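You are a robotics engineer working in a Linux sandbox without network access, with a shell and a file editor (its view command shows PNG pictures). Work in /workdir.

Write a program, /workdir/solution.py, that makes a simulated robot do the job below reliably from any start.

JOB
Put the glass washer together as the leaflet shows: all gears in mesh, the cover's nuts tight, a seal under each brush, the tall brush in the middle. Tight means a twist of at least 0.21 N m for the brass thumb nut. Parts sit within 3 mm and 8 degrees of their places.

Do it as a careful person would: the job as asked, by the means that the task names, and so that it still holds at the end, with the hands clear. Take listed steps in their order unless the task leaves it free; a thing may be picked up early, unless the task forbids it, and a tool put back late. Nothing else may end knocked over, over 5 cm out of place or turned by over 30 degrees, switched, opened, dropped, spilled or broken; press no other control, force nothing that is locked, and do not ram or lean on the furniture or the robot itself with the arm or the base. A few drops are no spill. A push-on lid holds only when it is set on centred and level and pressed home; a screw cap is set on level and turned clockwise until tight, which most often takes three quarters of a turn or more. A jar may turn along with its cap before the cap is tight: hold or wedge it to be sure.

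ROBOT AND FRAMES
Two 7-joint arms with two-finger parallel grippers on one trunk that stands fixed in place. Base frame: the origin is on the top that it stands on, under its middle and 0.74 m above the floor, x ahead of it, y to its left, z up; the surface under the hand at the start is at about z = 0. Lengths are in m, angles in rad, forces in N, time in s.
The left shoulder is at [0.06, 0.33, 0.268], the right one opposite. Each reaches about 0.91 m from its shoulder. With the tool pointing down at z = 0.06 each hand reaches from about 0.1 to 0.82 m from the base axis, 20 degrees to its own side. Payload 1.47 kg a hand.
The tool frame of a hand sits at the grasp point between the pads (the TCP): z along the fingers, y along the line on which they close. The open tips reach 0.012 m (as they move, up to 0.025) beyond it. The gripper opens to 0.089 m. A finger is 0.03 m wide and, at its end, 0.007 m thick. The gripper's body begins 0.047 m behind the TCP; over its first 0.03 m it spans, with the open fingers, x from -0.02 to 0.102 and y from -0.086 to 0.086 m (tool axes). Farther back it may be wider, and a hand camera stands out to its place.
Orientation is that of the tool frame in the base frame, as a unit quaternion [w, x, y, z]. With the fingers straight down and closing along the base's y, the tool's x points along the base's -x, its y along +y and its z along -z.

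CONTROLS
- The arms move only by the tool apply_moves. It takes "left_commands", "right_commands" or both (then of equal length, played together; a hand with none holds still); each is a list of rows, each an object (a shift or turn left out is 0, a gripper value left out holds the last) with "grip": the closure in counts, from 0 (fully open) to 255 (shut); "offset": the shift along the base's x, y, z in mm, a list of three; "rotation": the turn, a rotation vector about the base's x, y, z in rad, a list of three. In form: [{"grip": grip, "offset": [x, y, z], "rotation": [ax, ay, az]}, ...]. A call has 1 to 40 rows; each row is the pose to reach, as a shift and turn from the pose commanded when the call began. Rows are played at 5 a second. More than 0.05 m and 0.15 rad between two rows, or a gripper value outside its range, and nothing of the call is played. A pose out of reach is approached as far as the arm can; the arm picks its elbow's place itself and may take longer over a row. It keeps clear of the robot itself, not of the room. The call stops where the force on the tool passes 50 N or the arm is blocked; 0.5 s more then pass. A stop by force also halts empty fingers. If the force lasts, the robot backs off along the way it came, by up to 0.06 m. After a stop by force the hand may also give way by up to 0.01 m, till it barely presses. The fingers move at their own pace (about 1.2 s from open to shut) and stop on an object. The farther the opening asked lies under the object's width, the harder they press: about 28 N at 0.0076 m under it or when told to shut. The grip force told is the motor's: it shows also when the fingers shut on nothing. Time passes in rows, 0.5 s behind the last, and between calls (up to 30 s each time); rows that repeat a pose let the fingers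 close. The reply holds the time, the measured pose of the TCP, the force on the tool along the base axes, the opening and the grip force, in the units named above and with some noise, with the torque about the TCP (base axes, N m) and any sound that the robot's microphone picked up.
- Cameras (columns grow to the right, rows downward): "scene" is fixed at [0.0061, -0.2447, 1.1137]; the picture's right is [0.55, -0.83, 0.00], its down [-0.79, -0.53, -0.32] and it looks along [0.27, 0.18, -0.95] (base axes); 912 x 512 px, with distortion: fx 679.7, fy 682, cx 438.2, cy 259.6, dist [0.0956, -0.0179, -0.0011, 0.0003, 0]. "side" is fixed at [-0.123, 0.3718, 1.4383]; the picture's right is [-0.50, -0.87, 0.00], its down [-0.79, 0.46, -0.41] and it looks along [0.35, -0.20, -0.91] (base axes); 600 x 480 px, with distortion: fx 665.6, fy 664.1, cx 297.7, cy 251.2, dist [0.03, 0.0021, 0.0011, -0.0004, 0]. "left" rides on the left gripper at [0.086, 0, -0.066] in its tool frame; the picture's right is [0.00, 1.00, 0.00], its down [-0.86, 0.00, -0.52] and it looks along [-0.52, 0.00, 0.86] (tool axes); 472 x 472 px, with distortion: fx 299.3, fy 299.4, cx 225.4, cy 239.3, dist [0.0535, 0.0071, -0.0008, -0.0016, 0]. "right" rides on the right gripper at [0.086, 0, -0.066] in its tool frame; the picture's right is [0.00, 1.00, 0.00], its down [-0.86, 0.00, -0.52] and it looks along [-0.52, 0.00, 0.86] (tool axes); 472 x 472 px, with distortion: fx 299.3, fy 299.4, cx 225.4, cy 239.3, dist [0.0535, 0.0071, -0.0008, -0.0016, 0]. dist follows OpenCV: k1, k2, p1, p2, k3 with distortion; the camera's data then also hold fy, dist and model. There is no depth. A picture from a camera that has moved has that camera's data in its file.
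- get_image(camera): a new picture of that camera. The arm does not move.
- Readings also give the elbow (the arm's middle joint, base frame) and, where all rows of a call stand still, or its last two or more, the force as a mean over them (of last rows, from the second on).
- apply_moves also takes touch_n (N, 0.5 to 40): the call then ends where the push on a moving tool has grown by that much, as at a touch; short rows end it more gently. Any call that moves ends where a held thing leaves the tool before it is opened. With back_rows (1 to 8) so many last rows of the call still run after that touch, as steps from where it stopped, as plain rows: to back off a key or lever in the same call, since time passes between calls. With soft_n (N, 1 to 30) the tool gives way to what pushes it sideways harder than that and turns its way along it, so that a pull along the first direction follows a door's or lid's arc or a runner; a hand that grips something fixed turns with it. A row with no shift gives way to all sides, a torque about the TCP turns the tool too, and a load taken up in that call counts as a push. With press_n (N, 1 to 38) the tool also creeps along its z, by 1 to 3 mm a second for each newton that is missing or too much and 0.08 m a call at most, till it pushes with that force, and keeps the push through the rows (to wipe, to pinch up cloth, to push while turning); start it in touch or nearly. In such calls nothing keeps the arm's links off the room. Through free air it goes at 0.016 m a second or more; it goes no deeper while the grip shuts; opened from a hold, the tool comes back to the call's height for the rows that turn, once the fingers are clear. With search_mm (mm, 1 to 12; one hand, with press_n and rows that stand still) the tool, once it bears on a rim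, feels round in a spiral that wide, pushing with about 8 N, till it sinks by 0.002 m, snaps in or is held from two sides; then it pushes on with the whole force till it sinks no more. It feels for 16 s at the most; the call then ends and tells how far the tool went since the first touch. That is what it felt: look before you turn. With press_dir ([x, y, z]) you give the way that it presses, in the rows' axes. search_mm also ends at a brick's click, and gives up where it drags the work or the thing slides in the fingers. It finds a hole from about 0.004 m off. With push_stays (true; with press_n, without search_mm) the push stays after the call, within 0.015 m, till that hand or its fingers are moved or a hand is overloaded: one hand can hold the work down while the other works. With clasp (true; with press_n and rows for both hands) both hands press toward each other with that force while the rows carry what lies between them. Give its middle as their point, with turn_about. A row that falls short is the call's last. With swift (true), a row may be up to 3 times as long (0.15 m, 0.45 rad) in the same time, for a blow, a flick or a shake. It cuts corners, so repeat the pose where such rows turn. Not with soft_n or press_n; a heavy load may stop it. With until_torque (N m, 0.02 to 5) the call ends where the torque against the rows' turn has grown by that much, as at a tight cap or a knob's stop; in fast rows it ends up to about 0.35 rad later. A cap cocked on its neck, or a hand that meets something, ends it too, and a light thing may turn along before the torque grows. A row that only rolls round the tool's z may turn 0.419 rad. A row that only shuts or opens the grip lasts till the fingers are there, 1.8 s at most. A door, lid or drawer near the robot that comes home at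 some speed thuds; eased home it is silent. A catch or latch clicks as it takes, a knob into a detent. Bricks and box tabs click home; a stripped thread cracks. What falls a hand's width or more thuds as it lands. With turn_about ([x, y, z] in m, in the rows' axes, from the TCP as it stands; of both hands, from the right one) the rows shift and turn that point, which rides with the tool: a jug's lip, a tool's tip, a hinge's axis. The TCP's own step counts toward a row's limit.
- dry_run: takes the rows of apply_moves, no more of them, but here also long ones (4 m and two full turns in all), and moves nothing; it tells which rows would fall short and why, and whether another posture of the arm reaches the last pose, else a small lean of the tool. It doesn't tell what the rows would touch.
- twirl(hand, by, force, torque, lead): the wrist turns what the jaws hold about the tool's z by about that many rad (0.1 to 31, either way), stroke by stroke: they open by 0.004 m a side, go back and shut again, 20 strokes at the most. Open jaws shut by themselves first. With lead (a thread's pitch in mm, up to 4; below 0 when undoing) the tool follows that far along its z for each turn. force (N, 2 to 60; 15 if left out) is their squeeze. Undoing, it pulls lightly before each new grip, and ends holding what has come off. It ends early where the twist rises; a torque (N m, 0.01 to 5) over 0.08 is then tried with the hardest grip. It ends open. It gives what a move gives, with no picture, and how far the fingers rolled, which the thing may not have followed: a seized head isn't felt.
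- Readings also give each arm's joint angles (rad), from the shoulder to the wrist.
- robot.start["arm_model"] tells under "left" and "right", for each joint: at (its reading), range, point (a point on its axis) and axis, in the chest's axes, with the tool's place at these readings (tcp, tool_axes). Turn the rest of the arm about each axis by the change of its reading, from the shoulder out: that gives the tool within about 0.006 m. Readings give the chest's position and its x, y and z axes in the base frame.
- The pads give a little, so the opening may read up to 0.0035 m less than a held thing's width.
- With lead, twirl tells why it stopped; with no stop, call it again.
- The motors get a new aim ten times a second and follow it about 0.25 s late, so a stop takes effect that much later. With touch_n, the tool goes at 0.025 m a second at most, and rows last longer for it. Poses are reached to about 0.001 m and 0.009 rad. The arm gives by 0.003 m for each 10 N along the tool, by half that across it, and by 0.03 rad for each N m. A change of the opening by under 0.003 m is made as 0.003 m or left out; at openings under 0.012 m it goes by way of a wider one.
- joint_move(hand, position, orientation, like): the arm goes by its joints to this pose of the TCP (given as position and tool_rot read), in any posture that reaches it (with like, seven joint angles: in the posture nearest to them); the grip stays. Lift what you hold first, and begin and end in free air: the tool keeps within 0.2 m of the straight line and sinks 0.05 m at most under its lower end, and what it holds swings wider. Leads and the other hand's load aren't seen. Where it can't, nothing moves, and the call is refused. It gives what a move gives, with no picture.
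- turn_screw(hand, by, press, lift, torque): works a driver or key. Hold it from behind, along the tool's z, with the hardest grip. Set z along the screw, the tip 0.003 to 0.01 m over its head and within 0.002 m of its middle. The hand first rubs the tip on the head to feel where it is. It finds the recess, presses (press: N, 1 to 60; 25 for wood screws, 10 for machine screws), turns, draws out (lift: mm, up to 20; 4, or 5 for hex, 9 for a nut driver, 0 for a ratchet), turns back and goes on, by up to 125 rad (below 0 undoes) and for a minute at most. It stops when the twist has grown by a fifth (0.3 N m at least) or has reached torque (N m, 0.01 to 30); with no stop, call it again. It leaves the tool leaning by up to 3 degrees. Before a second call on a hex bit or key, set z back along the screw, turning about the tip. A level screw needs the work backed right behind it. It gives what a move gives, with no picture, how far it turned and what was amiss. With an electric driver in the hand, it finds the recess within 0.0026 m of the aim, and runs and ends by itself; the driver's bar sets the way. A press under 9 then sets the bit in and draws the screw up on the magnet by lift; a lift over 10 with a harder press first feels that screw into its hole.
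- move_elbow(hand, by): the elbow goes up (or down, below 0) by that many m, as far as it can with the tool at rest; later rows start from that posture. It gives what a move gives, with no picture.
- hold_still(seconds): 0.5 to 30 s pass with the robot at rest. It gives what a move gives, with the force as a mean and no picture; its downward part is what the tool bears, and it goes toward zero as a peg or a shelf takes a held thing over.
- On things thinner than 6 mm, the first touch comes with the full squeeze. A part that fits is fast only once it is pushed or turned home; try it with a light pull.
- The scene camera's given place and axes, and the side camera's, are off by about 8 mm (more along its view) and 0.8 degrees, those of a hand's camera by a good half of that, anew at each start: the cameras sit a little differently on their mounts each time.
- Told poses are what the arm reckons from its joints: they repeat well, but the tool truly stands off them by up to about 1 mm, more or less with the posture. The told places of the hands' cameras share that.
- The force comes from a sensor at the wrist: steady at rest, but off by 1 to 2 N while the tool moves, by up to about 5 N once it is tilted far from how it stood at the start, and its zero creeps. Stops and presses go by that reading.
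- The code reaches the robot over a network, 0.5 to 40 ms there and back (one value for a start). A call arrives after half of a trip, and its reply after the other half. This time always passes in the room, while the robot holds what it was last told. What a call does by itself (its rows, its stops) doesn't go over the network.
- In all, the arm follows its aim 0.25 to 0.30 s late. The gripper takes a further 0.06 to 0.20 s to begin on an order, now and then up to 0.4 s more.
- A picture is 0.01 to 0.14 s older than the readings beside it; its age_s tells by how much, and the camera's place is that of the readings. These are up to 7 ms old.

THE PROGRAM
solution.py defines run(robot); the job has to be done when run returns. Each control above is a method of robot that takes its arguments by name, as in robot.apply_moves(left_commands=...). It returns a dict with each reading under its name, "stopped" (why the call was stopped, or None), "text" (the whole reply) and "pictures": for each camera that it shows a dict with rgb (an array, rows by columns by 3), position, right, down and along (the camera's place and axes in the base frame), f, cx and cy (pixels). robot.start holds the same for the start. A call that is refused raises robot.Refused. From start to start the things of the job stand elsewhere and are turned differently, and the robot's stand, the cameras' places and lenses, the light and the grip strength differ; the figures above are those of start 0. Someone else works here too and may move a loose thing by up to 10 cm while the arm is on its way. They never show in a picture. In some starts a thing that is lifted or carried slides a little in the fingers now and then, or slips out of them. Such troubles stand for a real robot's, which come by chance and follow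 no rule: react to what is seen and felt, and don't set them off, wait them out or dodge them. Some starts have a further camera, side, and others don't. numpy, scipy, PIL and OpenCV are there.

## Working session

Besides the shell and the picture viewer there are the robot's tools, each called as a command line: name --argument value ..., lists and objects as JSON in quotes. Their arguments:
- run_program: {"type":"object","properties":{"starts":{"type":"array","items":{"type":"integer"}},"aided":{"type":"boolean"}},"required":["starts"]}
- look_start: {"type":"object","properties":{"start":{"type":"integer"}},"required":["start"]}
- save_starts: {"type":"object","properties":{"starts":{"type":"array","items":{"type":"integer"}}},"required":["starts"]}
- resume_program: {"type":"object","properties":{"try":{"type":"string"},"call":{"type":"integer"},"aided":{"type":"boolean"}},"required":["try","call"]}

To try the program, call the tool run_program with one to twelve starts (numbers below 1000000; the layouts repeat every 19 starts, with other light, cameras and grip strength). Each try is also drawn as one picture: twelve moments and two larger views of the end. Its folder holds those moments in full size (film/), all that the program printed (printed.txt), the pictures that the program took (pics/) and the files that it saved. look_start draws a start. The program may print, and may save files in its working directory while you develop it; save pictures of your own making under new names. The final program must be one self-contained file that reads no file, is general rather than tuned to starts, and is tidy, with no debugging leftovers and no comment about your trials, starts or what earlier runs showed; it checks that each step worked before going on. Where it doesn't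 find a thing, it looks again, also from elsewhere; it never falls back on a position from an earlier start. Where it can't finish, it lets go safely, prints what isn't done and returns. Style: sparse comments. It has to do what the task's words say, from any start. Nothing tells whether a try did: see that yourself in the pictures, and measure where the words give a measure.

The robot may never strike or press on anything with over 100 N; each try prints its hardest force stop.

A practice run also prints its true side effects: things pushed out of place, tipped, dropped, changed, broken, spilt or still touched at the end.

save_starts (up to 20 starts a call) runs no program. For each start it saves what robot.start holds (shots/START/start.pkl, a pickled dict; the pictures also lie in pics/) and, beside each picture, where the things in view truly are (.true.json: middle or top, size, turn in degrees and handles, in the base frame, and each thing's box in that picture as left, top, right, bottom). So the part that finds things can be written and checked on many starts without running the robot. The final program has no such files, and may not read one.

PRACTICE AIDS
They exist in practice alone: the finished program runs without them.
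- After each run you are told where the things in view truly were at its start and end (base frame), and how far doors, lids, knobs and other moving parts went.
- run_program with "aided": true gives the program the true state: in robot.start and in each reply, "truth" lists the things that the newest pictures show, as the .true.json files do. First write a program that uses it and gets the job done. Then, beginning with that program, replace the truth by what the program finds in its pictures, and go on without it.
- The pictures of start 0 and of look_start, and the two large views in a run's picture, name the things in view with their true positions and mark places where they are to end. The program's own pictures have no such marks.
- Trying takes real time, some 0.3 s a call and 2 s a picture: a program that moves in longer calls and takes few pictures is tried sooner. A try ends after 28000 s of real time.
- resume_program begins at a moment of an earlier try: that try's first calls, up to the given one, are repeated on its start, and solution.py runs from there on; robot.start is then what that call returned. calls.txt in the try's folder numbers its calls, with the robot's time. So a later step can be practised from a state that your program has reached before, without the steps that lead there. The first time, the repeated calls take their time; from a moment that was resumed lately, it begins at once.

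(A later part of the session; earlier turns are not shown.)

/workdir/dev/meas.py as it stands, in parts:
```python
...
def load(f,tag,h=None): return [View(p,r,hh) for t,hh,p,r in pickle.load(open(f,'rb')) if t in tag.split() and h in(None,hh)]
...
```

```bash
cd /workdir && cat runs/005_start0/solution.py && cat dev/t3.py dev/t4.py dev/t5.py && cat dev/mont.py
```

```text
import numpy as np, cv2, pickle
from scipy.spatial.transform import Rotation as Rot
np.set_printoptions(precision=2,suppress=True,linewidth=170)
DOWN=np.diag([-1.,1,-1])
def Rz(a): return Rot.from_rotvec([0,0,np.radians(a)]).as_matrix()
def Ry(a): return Rot.from_rotvec([0,np.radians(a),0]).as_matrix()
def ori(yaw,pitch=0,roll=0): return Rz(yaw)@Ry(pitch)@DOWN@Rz(roll)
LOG=[]
class Arm:
    def __init__(s,robot,name):
        s.r=robot; s.n=name; s.sh=np.array([60,330 if name=='left' else -330]); s.upd(robot.start)
    def az(s,p): return np.degrees(np.arctan2(p[1]-s.sh[1],p[0]-s.sh[0]))
    def upd(s,r):
        n=s.n;s.last=r; s.p=1000*np.array(r[n+'_position']); q=r[n+'_tool_rot']; s.R=Rot.from_quat(q[1:]+q[:1]).as_matrix(); s.gap=1000*r[n+'_finger_gap']; s.F=np.array(r[n+'_contact_force']); s.M=np.array(r[n+'_ft_torque']); s.q=r[n+'_joint angles']
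        s.yaw=np.degrees(np.arctan2(-s.R[0,1],s.R[1,1])); s.yaw=(s.yaw-s.az(s.p))%360+s.az(s.p)
    def say(s,tag,r):
        ex={k:v for k,v in r.items() if k not in s.r.start and 'allow' not in k}
        print(s.n[0],r['time'],tag,s.p,'yaw %.1f gap %.1f'%(s.yaw,s.gap),r[s.n+'_grip_force'],'F',s.F,s.M,r['stopped'] or '',ex or '')
    def rows(s,poses,gap=None,tag='',**kw):
        rows=[dict(offset=(p-s.p).tolist(),rotation=Rot.from_matrix(R@s.R.T).as_rotvec().tolist()) for p,R in poses]
        if gap is not None:
            for x in rows: x['grip']=float(np.clip((88.9-gap)/88.9*255,0,255))
        r=s.r.apply_moves(**{s.n+'_commands':rows},**kw); s.upd(r)
        if tag or r['stopped'] or 'reach' in r['text']: s.say(tag,r)
        return r
    def go(s,p=None,yaw=None,step=40,hold=1,**kw):
        p=s.p if p is None else np.array(p,float); yaw=s.yaw if yaw is None else (yaw-s.az(p))%360+s.az(p)
        n=max(1,int(np.ceil(max(np.linalg.norm(p-s.p)/step,abs(yaw-s.yaw)/8))))
        return s.rows([(s.p+(p-s.p)*min(k,n)/n,ori(s.yaw+(yaw-s.yaw)*min(k,n)/n)) for k in range(1,n+1+hold)],**kw)
    def to(s,p,R):
        w=Rot.from_matrix(R@s.R.T).as_rotvec();p=np.array(p,float);n=int(max(np.linalg.norm(p-s.p)/40,np.linalg.norm(w)/.14))+1
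        s.rows([(s.p+(p-s.p)*k/n,Rot.from_rotvec(w*k/n).as_matrix()@s.R) for k in range(1,n+1)],tag='to')
    def z(s,z,**kw): return s.go([s.p[0],s.p[1],z],**kw)
    def grip(s,gap,tag=''): return s.rows([(s.p,s.R)]*3,gap=gap,tag=tag)
    def look(s,tag):
        r=s.r.get_image(camera=s.n);LOG.append((tag,s.n,r['pictures'][s.n],{k:v for k,v in s.last.items() if k not in('pictures','text')}))
def pick(A,xy,yaw,z,w,H,tag,sq=0):
    A.z(max(H,A.p[2]));A.go([*xy,H],yaw,gap=w+14);A.go([*xy,z+30],yaw);A.go([*xy,z],yaw,step=10,touch_n=6,tag='down '+tag);A.grip(sq,tag='grip');A.look('grip'+tag);A.z(z+30,step=8,hold=3,tag='lift');A.z(H)
def put(A,xy,yaw,z0,z1,w,H,tag,rel=True):
    A.go([*xy,H],yaw);A.go([*xy,z0+8],yaw,hold=3,tag='above');A.look('above'+tag)
    A.go([*xy,z0+3],yaw);A.go([*xy,z1-3],yaw,step=3,touch_n=7,tag='insert want %.1f'%z1);A.look('in'+tag)
    if rel: A.grip(w+10,tag='rel');A.z(A.p[2]+70);A.look('after'+tag)
def B(x,y): return (Rz(173.02)@[x,y,0])[:2]+[280.12,53.92]
def run(robot):
  try:
    L=Arm(robot,'left'); R=Arm(robot,'right'); a=40.85
    L.go([380,330,300],90);R.go([400,-150,230],-90,gap=40)
    L.to([400,130,330],ori(-90,-55,180));L.look('body');R.go(yaw=-180);L.look('body');R.grip(89);L.look('body');L.to([380,330,300],ori(90))
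    pick(R,(318.7,-382.7),-92+45,5+3+23,46,200,'pinion');put(R,B(89,40.8),173.02,66.5+26,50.7+26,46,200,'pinion')
    for g,p,y in [((324.2,-197),(a,a),180+45),((321.7,-289.8),(0,0),180),((234.2,-194.4),(-a,a),180-45),((231.6,-287.3),(-a,-a),180+45),((229,-380.2),(a,-a),180-45)]:
        pick(R,g,178,5+50+25,14,200,'gear');put(R,B(*p),173.02+y+(15 if p==(0,0) else 0)*0,80.5+75,50.7+75,14,230,'gear')
    R.z(250);R.go([380,-300,250],180)
    pick(L,(386.3,338.0),-85.1+180,5+6.5+24,38,200,'cover');put(L,B(0,0),173.02-90,135.5+30.5,68+30.5,38,200,'cover')
    L.z(250);L.go([380,330,300],90)
    pick(R,(462.2,-265.6),130,5+4+24.6,28,200,'nut');put(R,B(-102.85,0),200,88+28.6,73+28.6,28,200,'nut',rel=False)
    for k in range(4):
        r=robot.twirl(hand='right',by=25,force=15,torque=0.26,lead=1.0);R.upd(r);R.say('twirl',r);R.look('twirl')
        if k==0: print(r['text'])
    R.z(200);R.look('afternut')
    pick(R,(392.9,-236.9),-30,5+2+25,25,200,'seal');put(R,B(a,a),173+45,135.5+27,73+27,25,200,'seal')
    pick(R,(464.1,-193.7),180,5+92+25,22,280,'brush');put(R,B(a,a),173+45,135.5+117,83+117,22,280,'brush')
  finally: pickle.dump(LOG,open('log.pkl','wb'))
from meas import *
F=load('runs/004_start0/log.pkl','finger')[:5]+load('runs/004_start0/log.pkl','tray')[:4]
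def model(x): return [(MOUNT@twist(x[:6]),fingers(v,MOUNT@twist(x[:6]),np.eye(4),x[6:12])) for v in F]
x0=np.r_[1.3,1,13.8,-10,5,6, 15,0,-1,16,7,0]
x=fit(model,x0,[10]*6+[.01]*6,F,reaches=(8,5,3,2),skip=noskip);print(x)
x=fit(model,x,[10]*6+[.01,1,1,1,1,.01],F,reaches=(3,2,1.5,1.5),skip=noskip);print(x)
draw(model,x,F,[0,2,3,5])
im=cv2.imread('/tmp/a.png');cv2.imwrite('/tmp/a.png',np.vstack([im[:420],im[944:944+420]]))
for k in range(len(F)):
    G=[F[k]];m=lambda y:[(MOUNT@twist(y),fingers(v,MOUNT@twist(y),np.eye(4),x[6:12])) for v in G]
    print(G[0].gap,fit(m,x[:6],[10]*6,G,reaches=(2,1.5),skip=noskip,verbose=False))
from meas import *
f='runs/004_start0/log.pkl'
B=load(f,'base');Tr=load(f,'tray');F=load(f,'finger')[:4];C=load(f,'cover')
a=40.73;PINS=[(0,0),(a,a),(-a,a),(-a,-a),(a,-a)]
V=B+F
def box(w,h,z): return np.array([(w,h,z),(-w,h,z),(-w,-h,z),(w,-h,z)])
def dense(P,n=12): return np.vstack([np.linspace(p,q,n,endpoint=False) for p,q in zip(P,np.roll(P,-1,0))])
def model(x):
    T=flat(x[6],x[7],0,x[8]);a,z,px,py,pz,pr1,sx,sz,sr,w,h,rz=x[9:21]
    pcs=[(ap(T,rings((4,z-2),(2.5,z),c=c)),'log') for c in [(0,0),(a,a),(-a,a),(-a,-a),(a,-a)]]+[(ap(T,rings((pr1,pz-1.3),(pr1-1,pz),c=(px,py))),'log')]
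    pcs+=[(ap(T,rings((sr,72),(sr,sz-1),(sr-1,sz),c=(s*sx,0))),'log') for s in(-1,1)]+[(ap(T,box(w,h,rz)),'dark')]
    M=twist(x[:6])
    return [(v.told@M@twist(x[27+6*k:33+6*k]),pcs) for k,v in enumerate(B)]+[(MOUNT@M,fingers(v,MOUNT@M,np.eye(4),x[21:27])) for v in F]
x0=np.r_[1.3,1,13.5,-10,5,6, 279.65,54.48,173.05,a,80,88.7,40.7,65,2.5,107,88,3,125,87,70, 15,0.1,-.9,15.8,7.1,0,np.zeros(72)]
x=fit(model,x0,[10]*9+[1]*12+[.3]*6+[.3,.3,.3,.7,.7,.7]*12,V,reaches=(5,4,3,2,1.5,1.5),skip=noskip);print(x[:27]);print(np.array([np.r_[v.T[:3,:3]@e[:3],v.T[:3,:3]@e[3:]] for v,e in zip(B,x[27:].reshape(-1,6))]))
draw(model,x,V,[2,7],out='/tmp/a.png')
M=twist(x[:6])
for v in Tr+B: v.T=v.told@M
def m2(x):
    gr,gr2,gc,nr,nz,nh,br,br2,bc,bz,tz,pr,ph,pz,sr,si,sz,gz=x[:18];P=x[18:].reshape(-1,2)
    pcs=[(rings((gr,30),(gr,gz-gc),(gr2,gz),c=c),'bright') for c in P[:2]]
    for c in P[2:4]: pcs+=[(rings((nr,nz),c=c),'red'),(rings((nh,nz),c=c),'dark')]
    pcs+=[(rings((br,z-15),(br,z-bc),(br2,z),c=c),'any',lambda X,p,n,i,j,z=z:X[:,2]>z-14) for c,z in zip(P[4:6],(bz,tz))]
    pcs+=[(rings((pr,pz),c=P[6]),'bright'),(rings((ph,pz),c=P[6]),'dark')]
    for c in P[7:]: pcs+=[(rings((sr,sz),c=c),'R'),(rings((si,sz),c=c),'nR')]
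    return [(v.T,pcs) for v in Tr]
CH['R']=(1,-1,0);CH['nR']=(-1,1,0)
x0=np.r_[7,5,3,12,17,3,12,9,3,115,165,8,3,21,12,7.5,15,90, 324,-197,322,-290,462,-266,461,-314,464,-194,459,-386,319,-383,392.4,-236.3,390.9,-291.1]
x=fit(m2,x0,[1]*10+[10]+[1]*7+[10]*18,Tr,reaches=(9,7,5,4,3,2,1.5));print(x)
draw(m2,x,Tr,[1,7],out='/tmp/b.png')
cv2.imwrite('/tmp/a.png',np.vstack([cv2.imread('/tmp/a.png'),cv2.imread('/tmp/b.png')]))
from meas import *
import json
f='runs/004_start0/log.pkl'
B=load(f,'base');Tr=load(f,'tray');C=load(f,'cover')
M=twist([1.6,1.26,13.1,-9.6,3.3,6.86])
def old(n):
    p=json.load(open(f'runs/003_start0/pics/{n}.json'));p['rgb']=cv2.imread(f'runs/003_start0/pics/{n}.png')[:,:,::-1].copy();v=View(p);v.T=v.told@M;return v
for v in Tr+B: v.T=v.told@M
def box(w,h,z): return np.array([(w,h,z),(-w,h,z),(-w,-h,z),(w,-h,z)])
# floor
def m(x):
    T=flat(279.72,54.5,0,173.02);return [(v.T,[(ap(T,box(x[0],x[1],x[2])),'bright')]+[(ap(T,rings((x[3],x[4]),c=(s*102.8,0))),'bright') for s in(-1,1)]) for v in B]
print('floor',fit(m,[121,83,50,6.5,67.5],[2]*5,B))
# cover
def mc(x):
    Mm=twist(x[:6]);T=flat(x[6],x[7],0,x[8]);a,hr,z,sx,sr,w,h,br,bz,bh=x[9:19]
    pcs=[(ap(T,rings((hr,z),c=c)),'dark') for c in [(a,a),(-a,a),(-a,-a),(a,-a)]]+[(ap(T,rings((sr,z),c=(s*sx,0))),'dark') for s in(-1,1)]+[(ap(T,box(w,h,z)),'bright'),(ap(T,rings((br,bz))),'bright'),(ap(T,rings((bh,bz))),'dark')]
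    return [(v.told@Mm@twist(x[19+6*k:25+6*k]),pcs) for k,v in enumerate(C)]+[(MOUNT@Mm,fingers(v,MOUNT@Mm,np.eye(4),[15.07,.12,-.98,15.54,7.07,-.13])) for v in C[:3]]
mf=lambda x:[(MOUNT@twist(x),fingers(v,MOUNT@twist(x),np.eye(4),[15.07,.12,-.98,15.54,7.07,-.13])) for v in C[:3]]
y=fit(mf,np.zeros(6),[10,10,10,3,3,3],C[:3],reaches=(25,15,10,5,3,2,1.5),skip=noskip);print(y)
x=fit(mc,np.r_[y,386,338,-85,40.8,8,8,102.8,4,125,87,17,26,8,np.zeros(42)],[10]*9+[1]*10+[.3,.3,.3,.7,.7,.7]*7,C+C[:3],reaches=(5,4,3,2,1.5,1.5),skip=noskip);print(x[:19])
G=[old('041_right'),old('034_right'),old('027_right'),old('043_right')]
def c(v,P,s):
    p=v.project(P);return cv2.resize(cv2.getRectSubPix(v.pic['rgb'][:,:,::-1].copy(),(s,s),tuple(map(float,p)))[::-1,::-1],(640,640),interpolation=cv2.INTER_CUBIC)
ims=[c(G[0],[324,-197,20],150),c(G[1],[318,-383,12],130),c(G[2],[343,-290,12],200),Tr[1].ortho(flat(321.2,-289.1,17,-92),40,.125)[:640,:640,::-1].copy(),G[1].ortho(flat(317.8,-382.5,17,-92),40,.125)[:640,:640,::-1].copy(),c(G[1],[322,-310,12],150)]
for im in ims[3:5]:
    for a in range(0,640,80): im[a,::4]=(255,0,0);im[::4,a]=(255,0,0)
cv2.imwrite('/tmp/a.png',np.vstack([np.hstack(ims[:3]),np.hstack(ims[3:])]))
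import sys,cv2,numpy as np,glob,os
# usage: mont.py out cols scale files...
out=sys.argv[1]; cols=int(sys.argv[2]); sc=float(sys.argv[3]); fs=sys.argv[4:]
ims=[]
for f in fs:
    im=cv2.imread(f)
    if im.shape[0]==im.shape[1]==472: im=im[::-1,::-1]
    im=cv2.resize(im,None,fx=sc,fy=sc,interpolation=cv2.INTER_CUBIC if sc>1 else cv2.INTER_AREA)
    if ims and im.shape!=ims[0].shape: im=cv2.resize(im,ims[0].shape[1::-1])
    cv2.putText(im,os.path.basename(f)[:-4],(5,18),0,0.6,(0,255,255),2); ims.append(im)
while len(ims)%cols: ims.append(ims[0]*0)
cv2.imwrite(out,np.vstack([np.hstack(ims[i:i+cols]) for i in range(0,len(ims),cols)]))
```

View /workdir/start0/pics/000_scene.png

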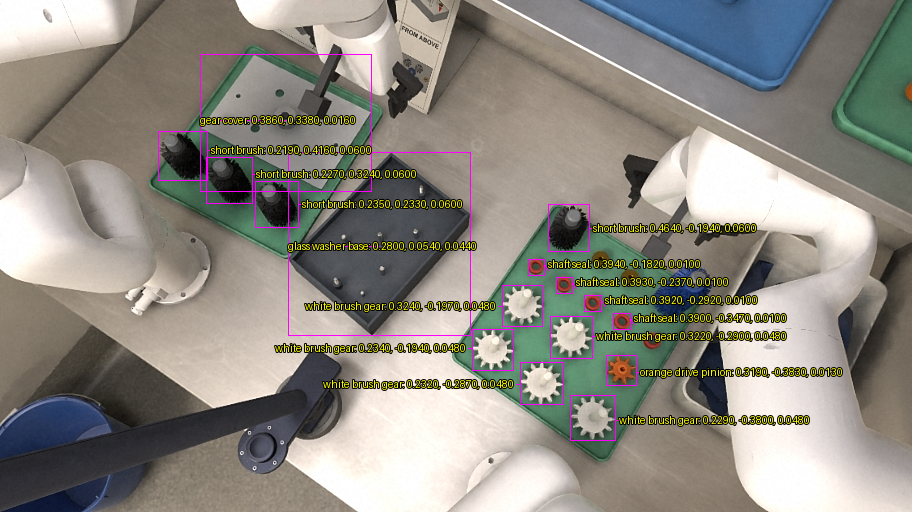

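```bash
cd /workdir && python3 -c "
import pickle,json
s=pickle.load(open('shots/0/start.pkl','rb'))
for k,v in s.items():
    if k=='pictures':
        for c,p in v.items(): print(c,{a:(b if a!='rgb' else b.shape) for a,b in p.items()})
    elif k=='text': print(v[:1500])
    else: print(k,v)
"; ls shots/0 pics | head -40; ls runs/005_start0/pics runs/004_start0/pics runs/003_start0/pics | grep -v json | tr '\n' ' '; cat shots/0/*scene.true.json | head -c 2500
```

```text
stopped None
time: 0.0
left_position: [0.3749, 0.1133, 0.3271]
left_tool_rot: [0.0, -0.001, 1.0, 0.0]
left_contact_force: [0.0, 0.0, 0.0]
left_ft_torque: [0.0, 0.0, 0.0]
left_finger_gap: 0.0889
left_grip_force: 0.1
left_joint angles: [0.559, -0.328, 0.037, 2.087, 0.012, 1.381, -2.55]
left_elbow: [0.021, 0.3519, 0.5621]
right_position: [0.4637, -0.3052, 0.2652]
right_tool_rot: [0.0, -0.001, 1.0, 0.0]
right_contact_force: [0.0, 0.0, 0.0]
right_ft_torque: [0.0, 0.0, 0.0]
right_finger_gap: 0.0889
right_grip_force: 0.0
right_joint angles: [1.257, -0.511, -1.005, 2.164, -0.443, 1.297, -2.7]
right_elbow: [0.065, -0.4568, 0.537]
chest position: [-0.0001, 0.0001, 0.268]
chest axes: [[1.0, 0.0004, 0.0], [-0.0004, 1.0, 0.0], [0.0, 0.0, 1.0]]
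time 0.0
left_position [0.3749, 0.1133, 0.3271]
left_tool_rot [0.0, -0.001, 1.0, 0.0]
left_contact_force [0.0, 0.0, 0.0]
left_ft_torque [0.0, 0.0, 0.0]
left_finger_gap 0.0889
left_grip_force 0.1
left_joint angles [0.559, -0.328, 0.037, 2.087, 0.012, 1.381, -2.55]
left_elbow [0.021, 0.3519, 0.5621]
right_position [0.4637, -0.3052, 0.2652]
right_tool_rot [0.0, -0.001, 1.0, 0.0]
right_contact_force [0.0, 0.0, 0.0]
right_ft_torque [0.0, 0.0, 0.0]
right_finger_gap 0.0889
right_grip_force 0.0
right_joint angles [1.257, -0.511, -1.005, 2.164, -0.443, 1.297, -2.7]
right_elbow [0.065, -0.4568, 0.537]
chest position [-0.0001, 0.0001, 0.268]
chest axes [[1.0, 0.0004, 0.0], [-0.0004, 1.0, 0.0], [0.0, 0.0, 1.0]]
scene {'position': array([ 0.0061, -0.2447,  1.1137]), 'right': array([ 0.5545, -0.8322,  0.    ]), 'down': array([-0.7885, -0.5254, -0.3197]), 'along': array([ 0.2661,  0.1773, -0.9475]), 'f': 679.7, 'cx': 438.2, 'cy': 259.6, 'fy': 682.0, 'dist': array([ 0.0956, -0.0179, -0.0011,  0.0003,  0.    ]), 'model': 'radial', 'age_s': 0.047, 'rgb': (512, 912, 3)}
right {'position': array([ 0.3768, -0.3048,  0.3318]), 'right': array([-7.e-04,  1.e+00, -4.e-04]), 'down': array([8.562e-01, 7.000e-04, 5.167e-01]), 'along': array([ 5.167e-01,  1.000e-04, -8.562e-01]), 'f': 299.3, 'cx': 225.4, 'cy': 239.3, 'fy': 299.4, 'dist': array([ 0.0535,  0.0071, -0.0008, -0.0016,  0.    ]), 'model': 'radial', 'age_s': 0.037, 'rgb': (472, 472, 3)}
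left {'position': array([0.2885, 0.1137, 0.3928]), 'right': array([-7.e-04,  1.e+00, -6.e-04]), 'down': array([8.561e-01, 8.000e-04, 5.167e-01]), 'along': array([ 5.167e-01, -2.000e-04, -8.561e-01]), 'f': 299.3, 'cx': 225.4, 'cy': 239.3, 'fy': 299.4, 'dist': array([ 0.0535,  0.0071, -0.0008, -0.0016,  0.    ]), 'model': 'radial', 'age_s': 0.027, 'rgb': (472, 472, 3)}
side {'position': array([-0.123 ,  0.3718,  1.4383]), 'right': array([-0.4989, -0.8667,  0.    ]), 'down': array([-0.792 ,  0.4559, -0.4061]), 'along': array([ 0.352 , -0.2026, -0.9138]), 'f': 665.6, 'cx': 297.7, 'cy': 251.2, 'fy': 664.1, 'dist': array([ 0.03  ,  0.0021,  0.0011, -0.0004,  0.    ]), 'model': 'radial', 'age_s': 0.032, 'rgb': (480, 600, 3)}
arm_model {'left': {'at': [0.55851, -0.3283, 0.03683, 2.08811, 0.01239, 1.38108, -2.54993], 'range': [[-3.05433, 3.05433], [-2.02458, 2.05949], [-3.05433, 3.05433], [-0.05236, 3.15905], [-3.05433, 3.05433], [-1.65806, 3.10669], [-3.05433, 3.05433]], 'point': [[0.06, 0.33, 0.0], [0.06, 0.33, 0.0], [-0.0201, 0.3801, 0.2774], [0.021, 0.3521, 0.2943], [0.3119, 0.1557, 0.3059], [0.3119, 0.1557, 0.3059], [0.375, 0.1133, 0.209]], 'axis': [[0.0, 0.0, -1.0], [0.5299, 0.848, 0.0], [0.2734, -0.1708, -0.9466], [0.5592, 0.829, 0.0119], [-0.8154, 0.5474, 0.1882], [0.5573, 0.8303, -0.0002], [-0.0002, 0.0004, 1.0]], 'slides': [False, False, False, False, False, False, False], 'tcp': [0.375, 0.1133, 0.0592], 'tool_axes': [[-1.0, -0.0006, -0.0002], [-0.0006, 1.0, -0.0004], [0.0002, -0.0004, -1.0]]}, 'right': {'at': [1.25594, -0.51173, -1.00531, 2.16421, -0.44419, 1.2973, -2.70037], 'range': [[-3.05433, 3.05433], [-2.02458, 2.05949], [-3.05433, 3.05433], [-0.05236, 3.15905], [-3.05433, 3.05433], [-1.65806, 3.10669], [-3.05433, 3.05433]], 'point': [[0.06, -0.33, 0.0], [0.06, -0.33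, 0.0], [0.0156, -0.4664, 0.2555], [0.0653, -0.4568, 0.2693], [0.3947, -0.3378, 0.2442], [0.3947, -0.3378, 0.2442], [0.4634, -0.3053, 0.1472]], 'axis': [[0.0, 0.0, 1.0], [-0.9508, 0.3097, 0.0], [-0.1517, -0.4656, 0.8719], [-0.2814, 0.8659, 0.4135], [0.8704, 0.4118, -0.27], [-0.4277, 0.9039, -0.0003], [0.0002, -0.0002, -1.0]], 'slides': [False, False, False, False, False, False, False], 'tcp': [0.4635, -0.3053, -0.0026], 'tool_axes': [[-1.0, -0.0007, -0.0002], [-0.0007, 1.0, -0.0002], [0.0002, -0.0002, -1.0]]}}
pics:

shots/0:
pics
start.pkl
runs/003_start0/pics: 000_left.png 000_right.png 000_scene.png 000_side.png 002_left.png 004_left.png 007_left.png 009_left.png 011_left.png 014_left.png 016_left.png 019_left.png 023_right.png 025_right.png 027_right.png 030_right.png 032_right.png 034_right.png 036_right.png 039_right.png 041_right.png 043_right.png 045_right.png 048_right.png 050_right.png 052_right.png 054_right.png 057_right.png 059_right.png 060_scene.png  runs/004_start0/pics: 000_left.png 000_right.png 000_scene.png 000_side.png 025_right.png 027_right.png 029_right.png 032_right.png 034_right.png 036_right.png 039_right.png 041_right.png 044_right.png 046_right.png 048_right.png 051_right.png 053_right.png 055_right.png 058_right.png 060_right.png 062_right.png 065_right.png 067_right.png 069_right.png 072_right.png 074_right.png 076_right.png 079_right.png 081_right.png 083_right.png 086_right.png 088_right.png 090_right.png 092_left.png 095_left.png 097_left.png 099_left.png 102_left.png 104_left.png 107_left.png 110_left.png 112_right.png 113_scene.png  runs/005_start0/pics: 000_left.png 000_right.png 000_scene.png 000_side.png 005_left.png 008_left.png 010_left.png 019_right.png 026_right.png 030_right.png 033_right.png 041_right.png 047_right.png 051_right.png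 054_right.png 062_right.png 068_right.png 072_right.png 075_right.png 082_right.png 089_right.png 092_right.png 096_right.png 103_right.png 109_right.png 112_right.png 115_right.png 123_right.png 129_right.png 132_right.png 135_right.png 145_left.png 150_left.png 154_left.png 157_left.png 166_right.png 172_right.png 175_right.png 178_right.png 180_right.png 182_right.png 184_right.png 186_right.png 192_right.png 198_right.png cat: 'shots/0/*scene.true.json': No such file or directory
```

View /workdir/runs/005_start0/film.png

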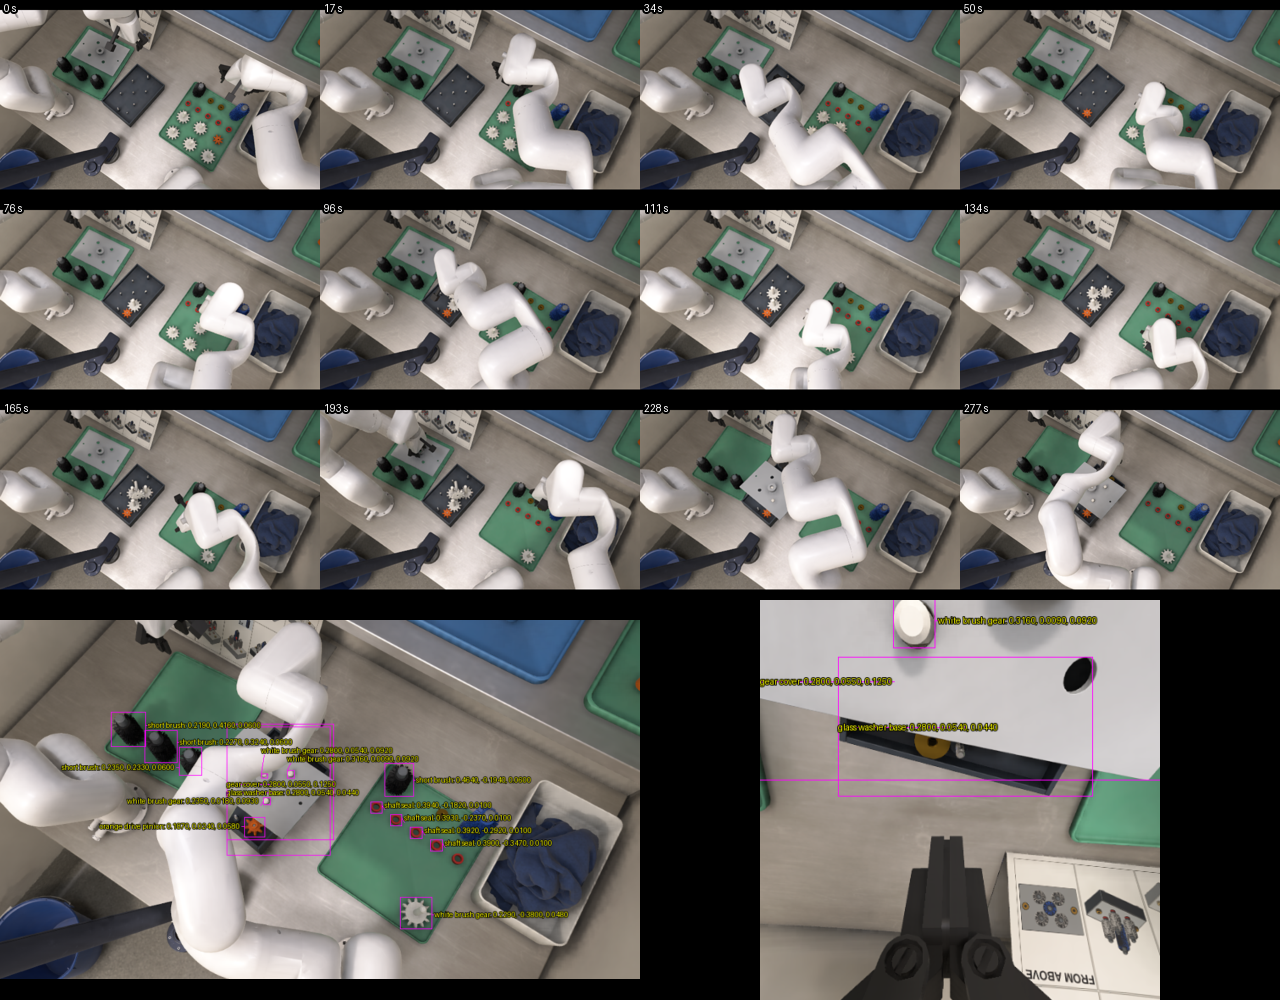

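View /workdir/start0/pics/000_side.png

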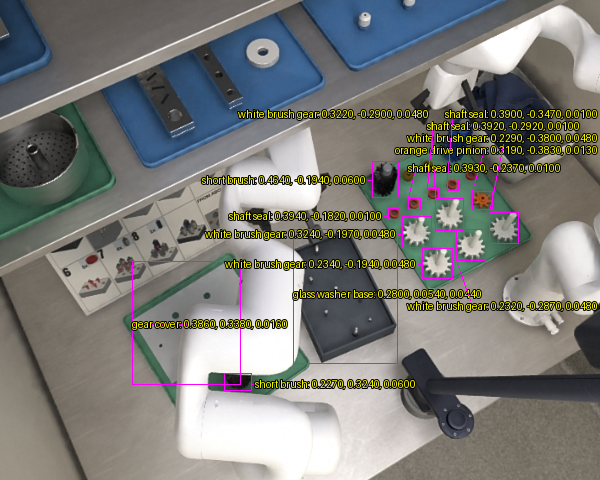

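```bash
cd /workdir && P=runs/005_start0/pics && python3 dev/mont.py /tmp/a.png 4 0.85 $P/019_right.png $P/026_right.png $P/030_right.png $P/033_right.png $P/041_right.png $P/047_right.png $P/068_right.png $P/075_right.png $P/145_left.png $P/150_left.png $P/166_right.png $P/172_right.png; P=runs/003_start0/pics; python3 dev/mont.py /tmp/b.png 3 1.2 $P/002_left.png $P/004_left.png $P/007_left.png $P/009_left.png $P/011_left.png $P/014_left.png; cat shots/0/pics/*scene.true.json | head -c 1500; ls shots/0/pics
```

```text
{"time_s": 0.0, "things": [{"name": "glass washer base", "centre": [0.28, 0.054, 0.044], "size": [0.25, 0.174, 0.088], "yaw": 173.0, "tilt": 0, "foot_top_z": [0.0, 0.088], "box": [288, 152, 470, 335]}, {"name": "gear cover", "centre": [0.386, 0.338, 0.016], "size": [0.25, 0.174, 0.021], "yaw": -85.0, "tilt": 0, "foot_top_z": [0.005, 0.026], "box": [200, 54, 371, 191]}, {"name": "orange drive pinion", "centre": [0.319, -0.383, 0.013], "size": [0.046, 0.046, 0.016], "yaw": -92.0, "tilt": 0, "foot_top_z": [0.005, 0.021], "box": [606, 355, 636, 385]}, {"name": "white brush gear", "centre": [0.234, -0.194, 0.048], "size": [0.066, 0.066, 0.085], "yaw": -92.0, "tilt": 0, "foot_top_z": [0.005, 0.09], "box": [472, 329, 513, 370]}, {"name": "shaft seal", "centre": [0.394, -0.182, 0.01], "size": [0.025, 0.025, 0.01], "yaw": -92.0, "tilt": 0, "foot_top_z": [0.005, 0.015], "box": [528, 259, 544, 275]}, {"name": "short brush", "centre": [0.219, 0.416, 0.06], "size": [0.052, 0.052, 0.11], "yaw": -85.0, "tilt": 0, "foot_top_z": [0.005, 0.115], "box": [158, 131, 207, 180]}, {"name": "white brush gear", "centre": [0.232, -0.287, 0.048], "size": [0.066, 0.066, 0.085], "yaw": -92.0, "tilt": 0, "foot_top_z": [0.005, 0.09], "box": [520, 362, 563, 404]}, {"name": "shaft seal",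 "centre": [0.393, -0.237, 0.01], "size": [0.025, 0.025, 0.01], "yaw": -92.0, "tilt": 0, "foot_top_z": [0.005, 0.015], "box": [556, 277, 572, 293]}, {"name": "short brush", "centre": [0.227, 0.324, 0.06], "size": [0.052, 0.052000_left.json
000_left.png
000_left.true.json
000_right.json
000_right.png
000_right.true.json
000_scene.json
000_scene.png
000_scene.true.json
000_side.json
000_side.png
000_side.true.json
```

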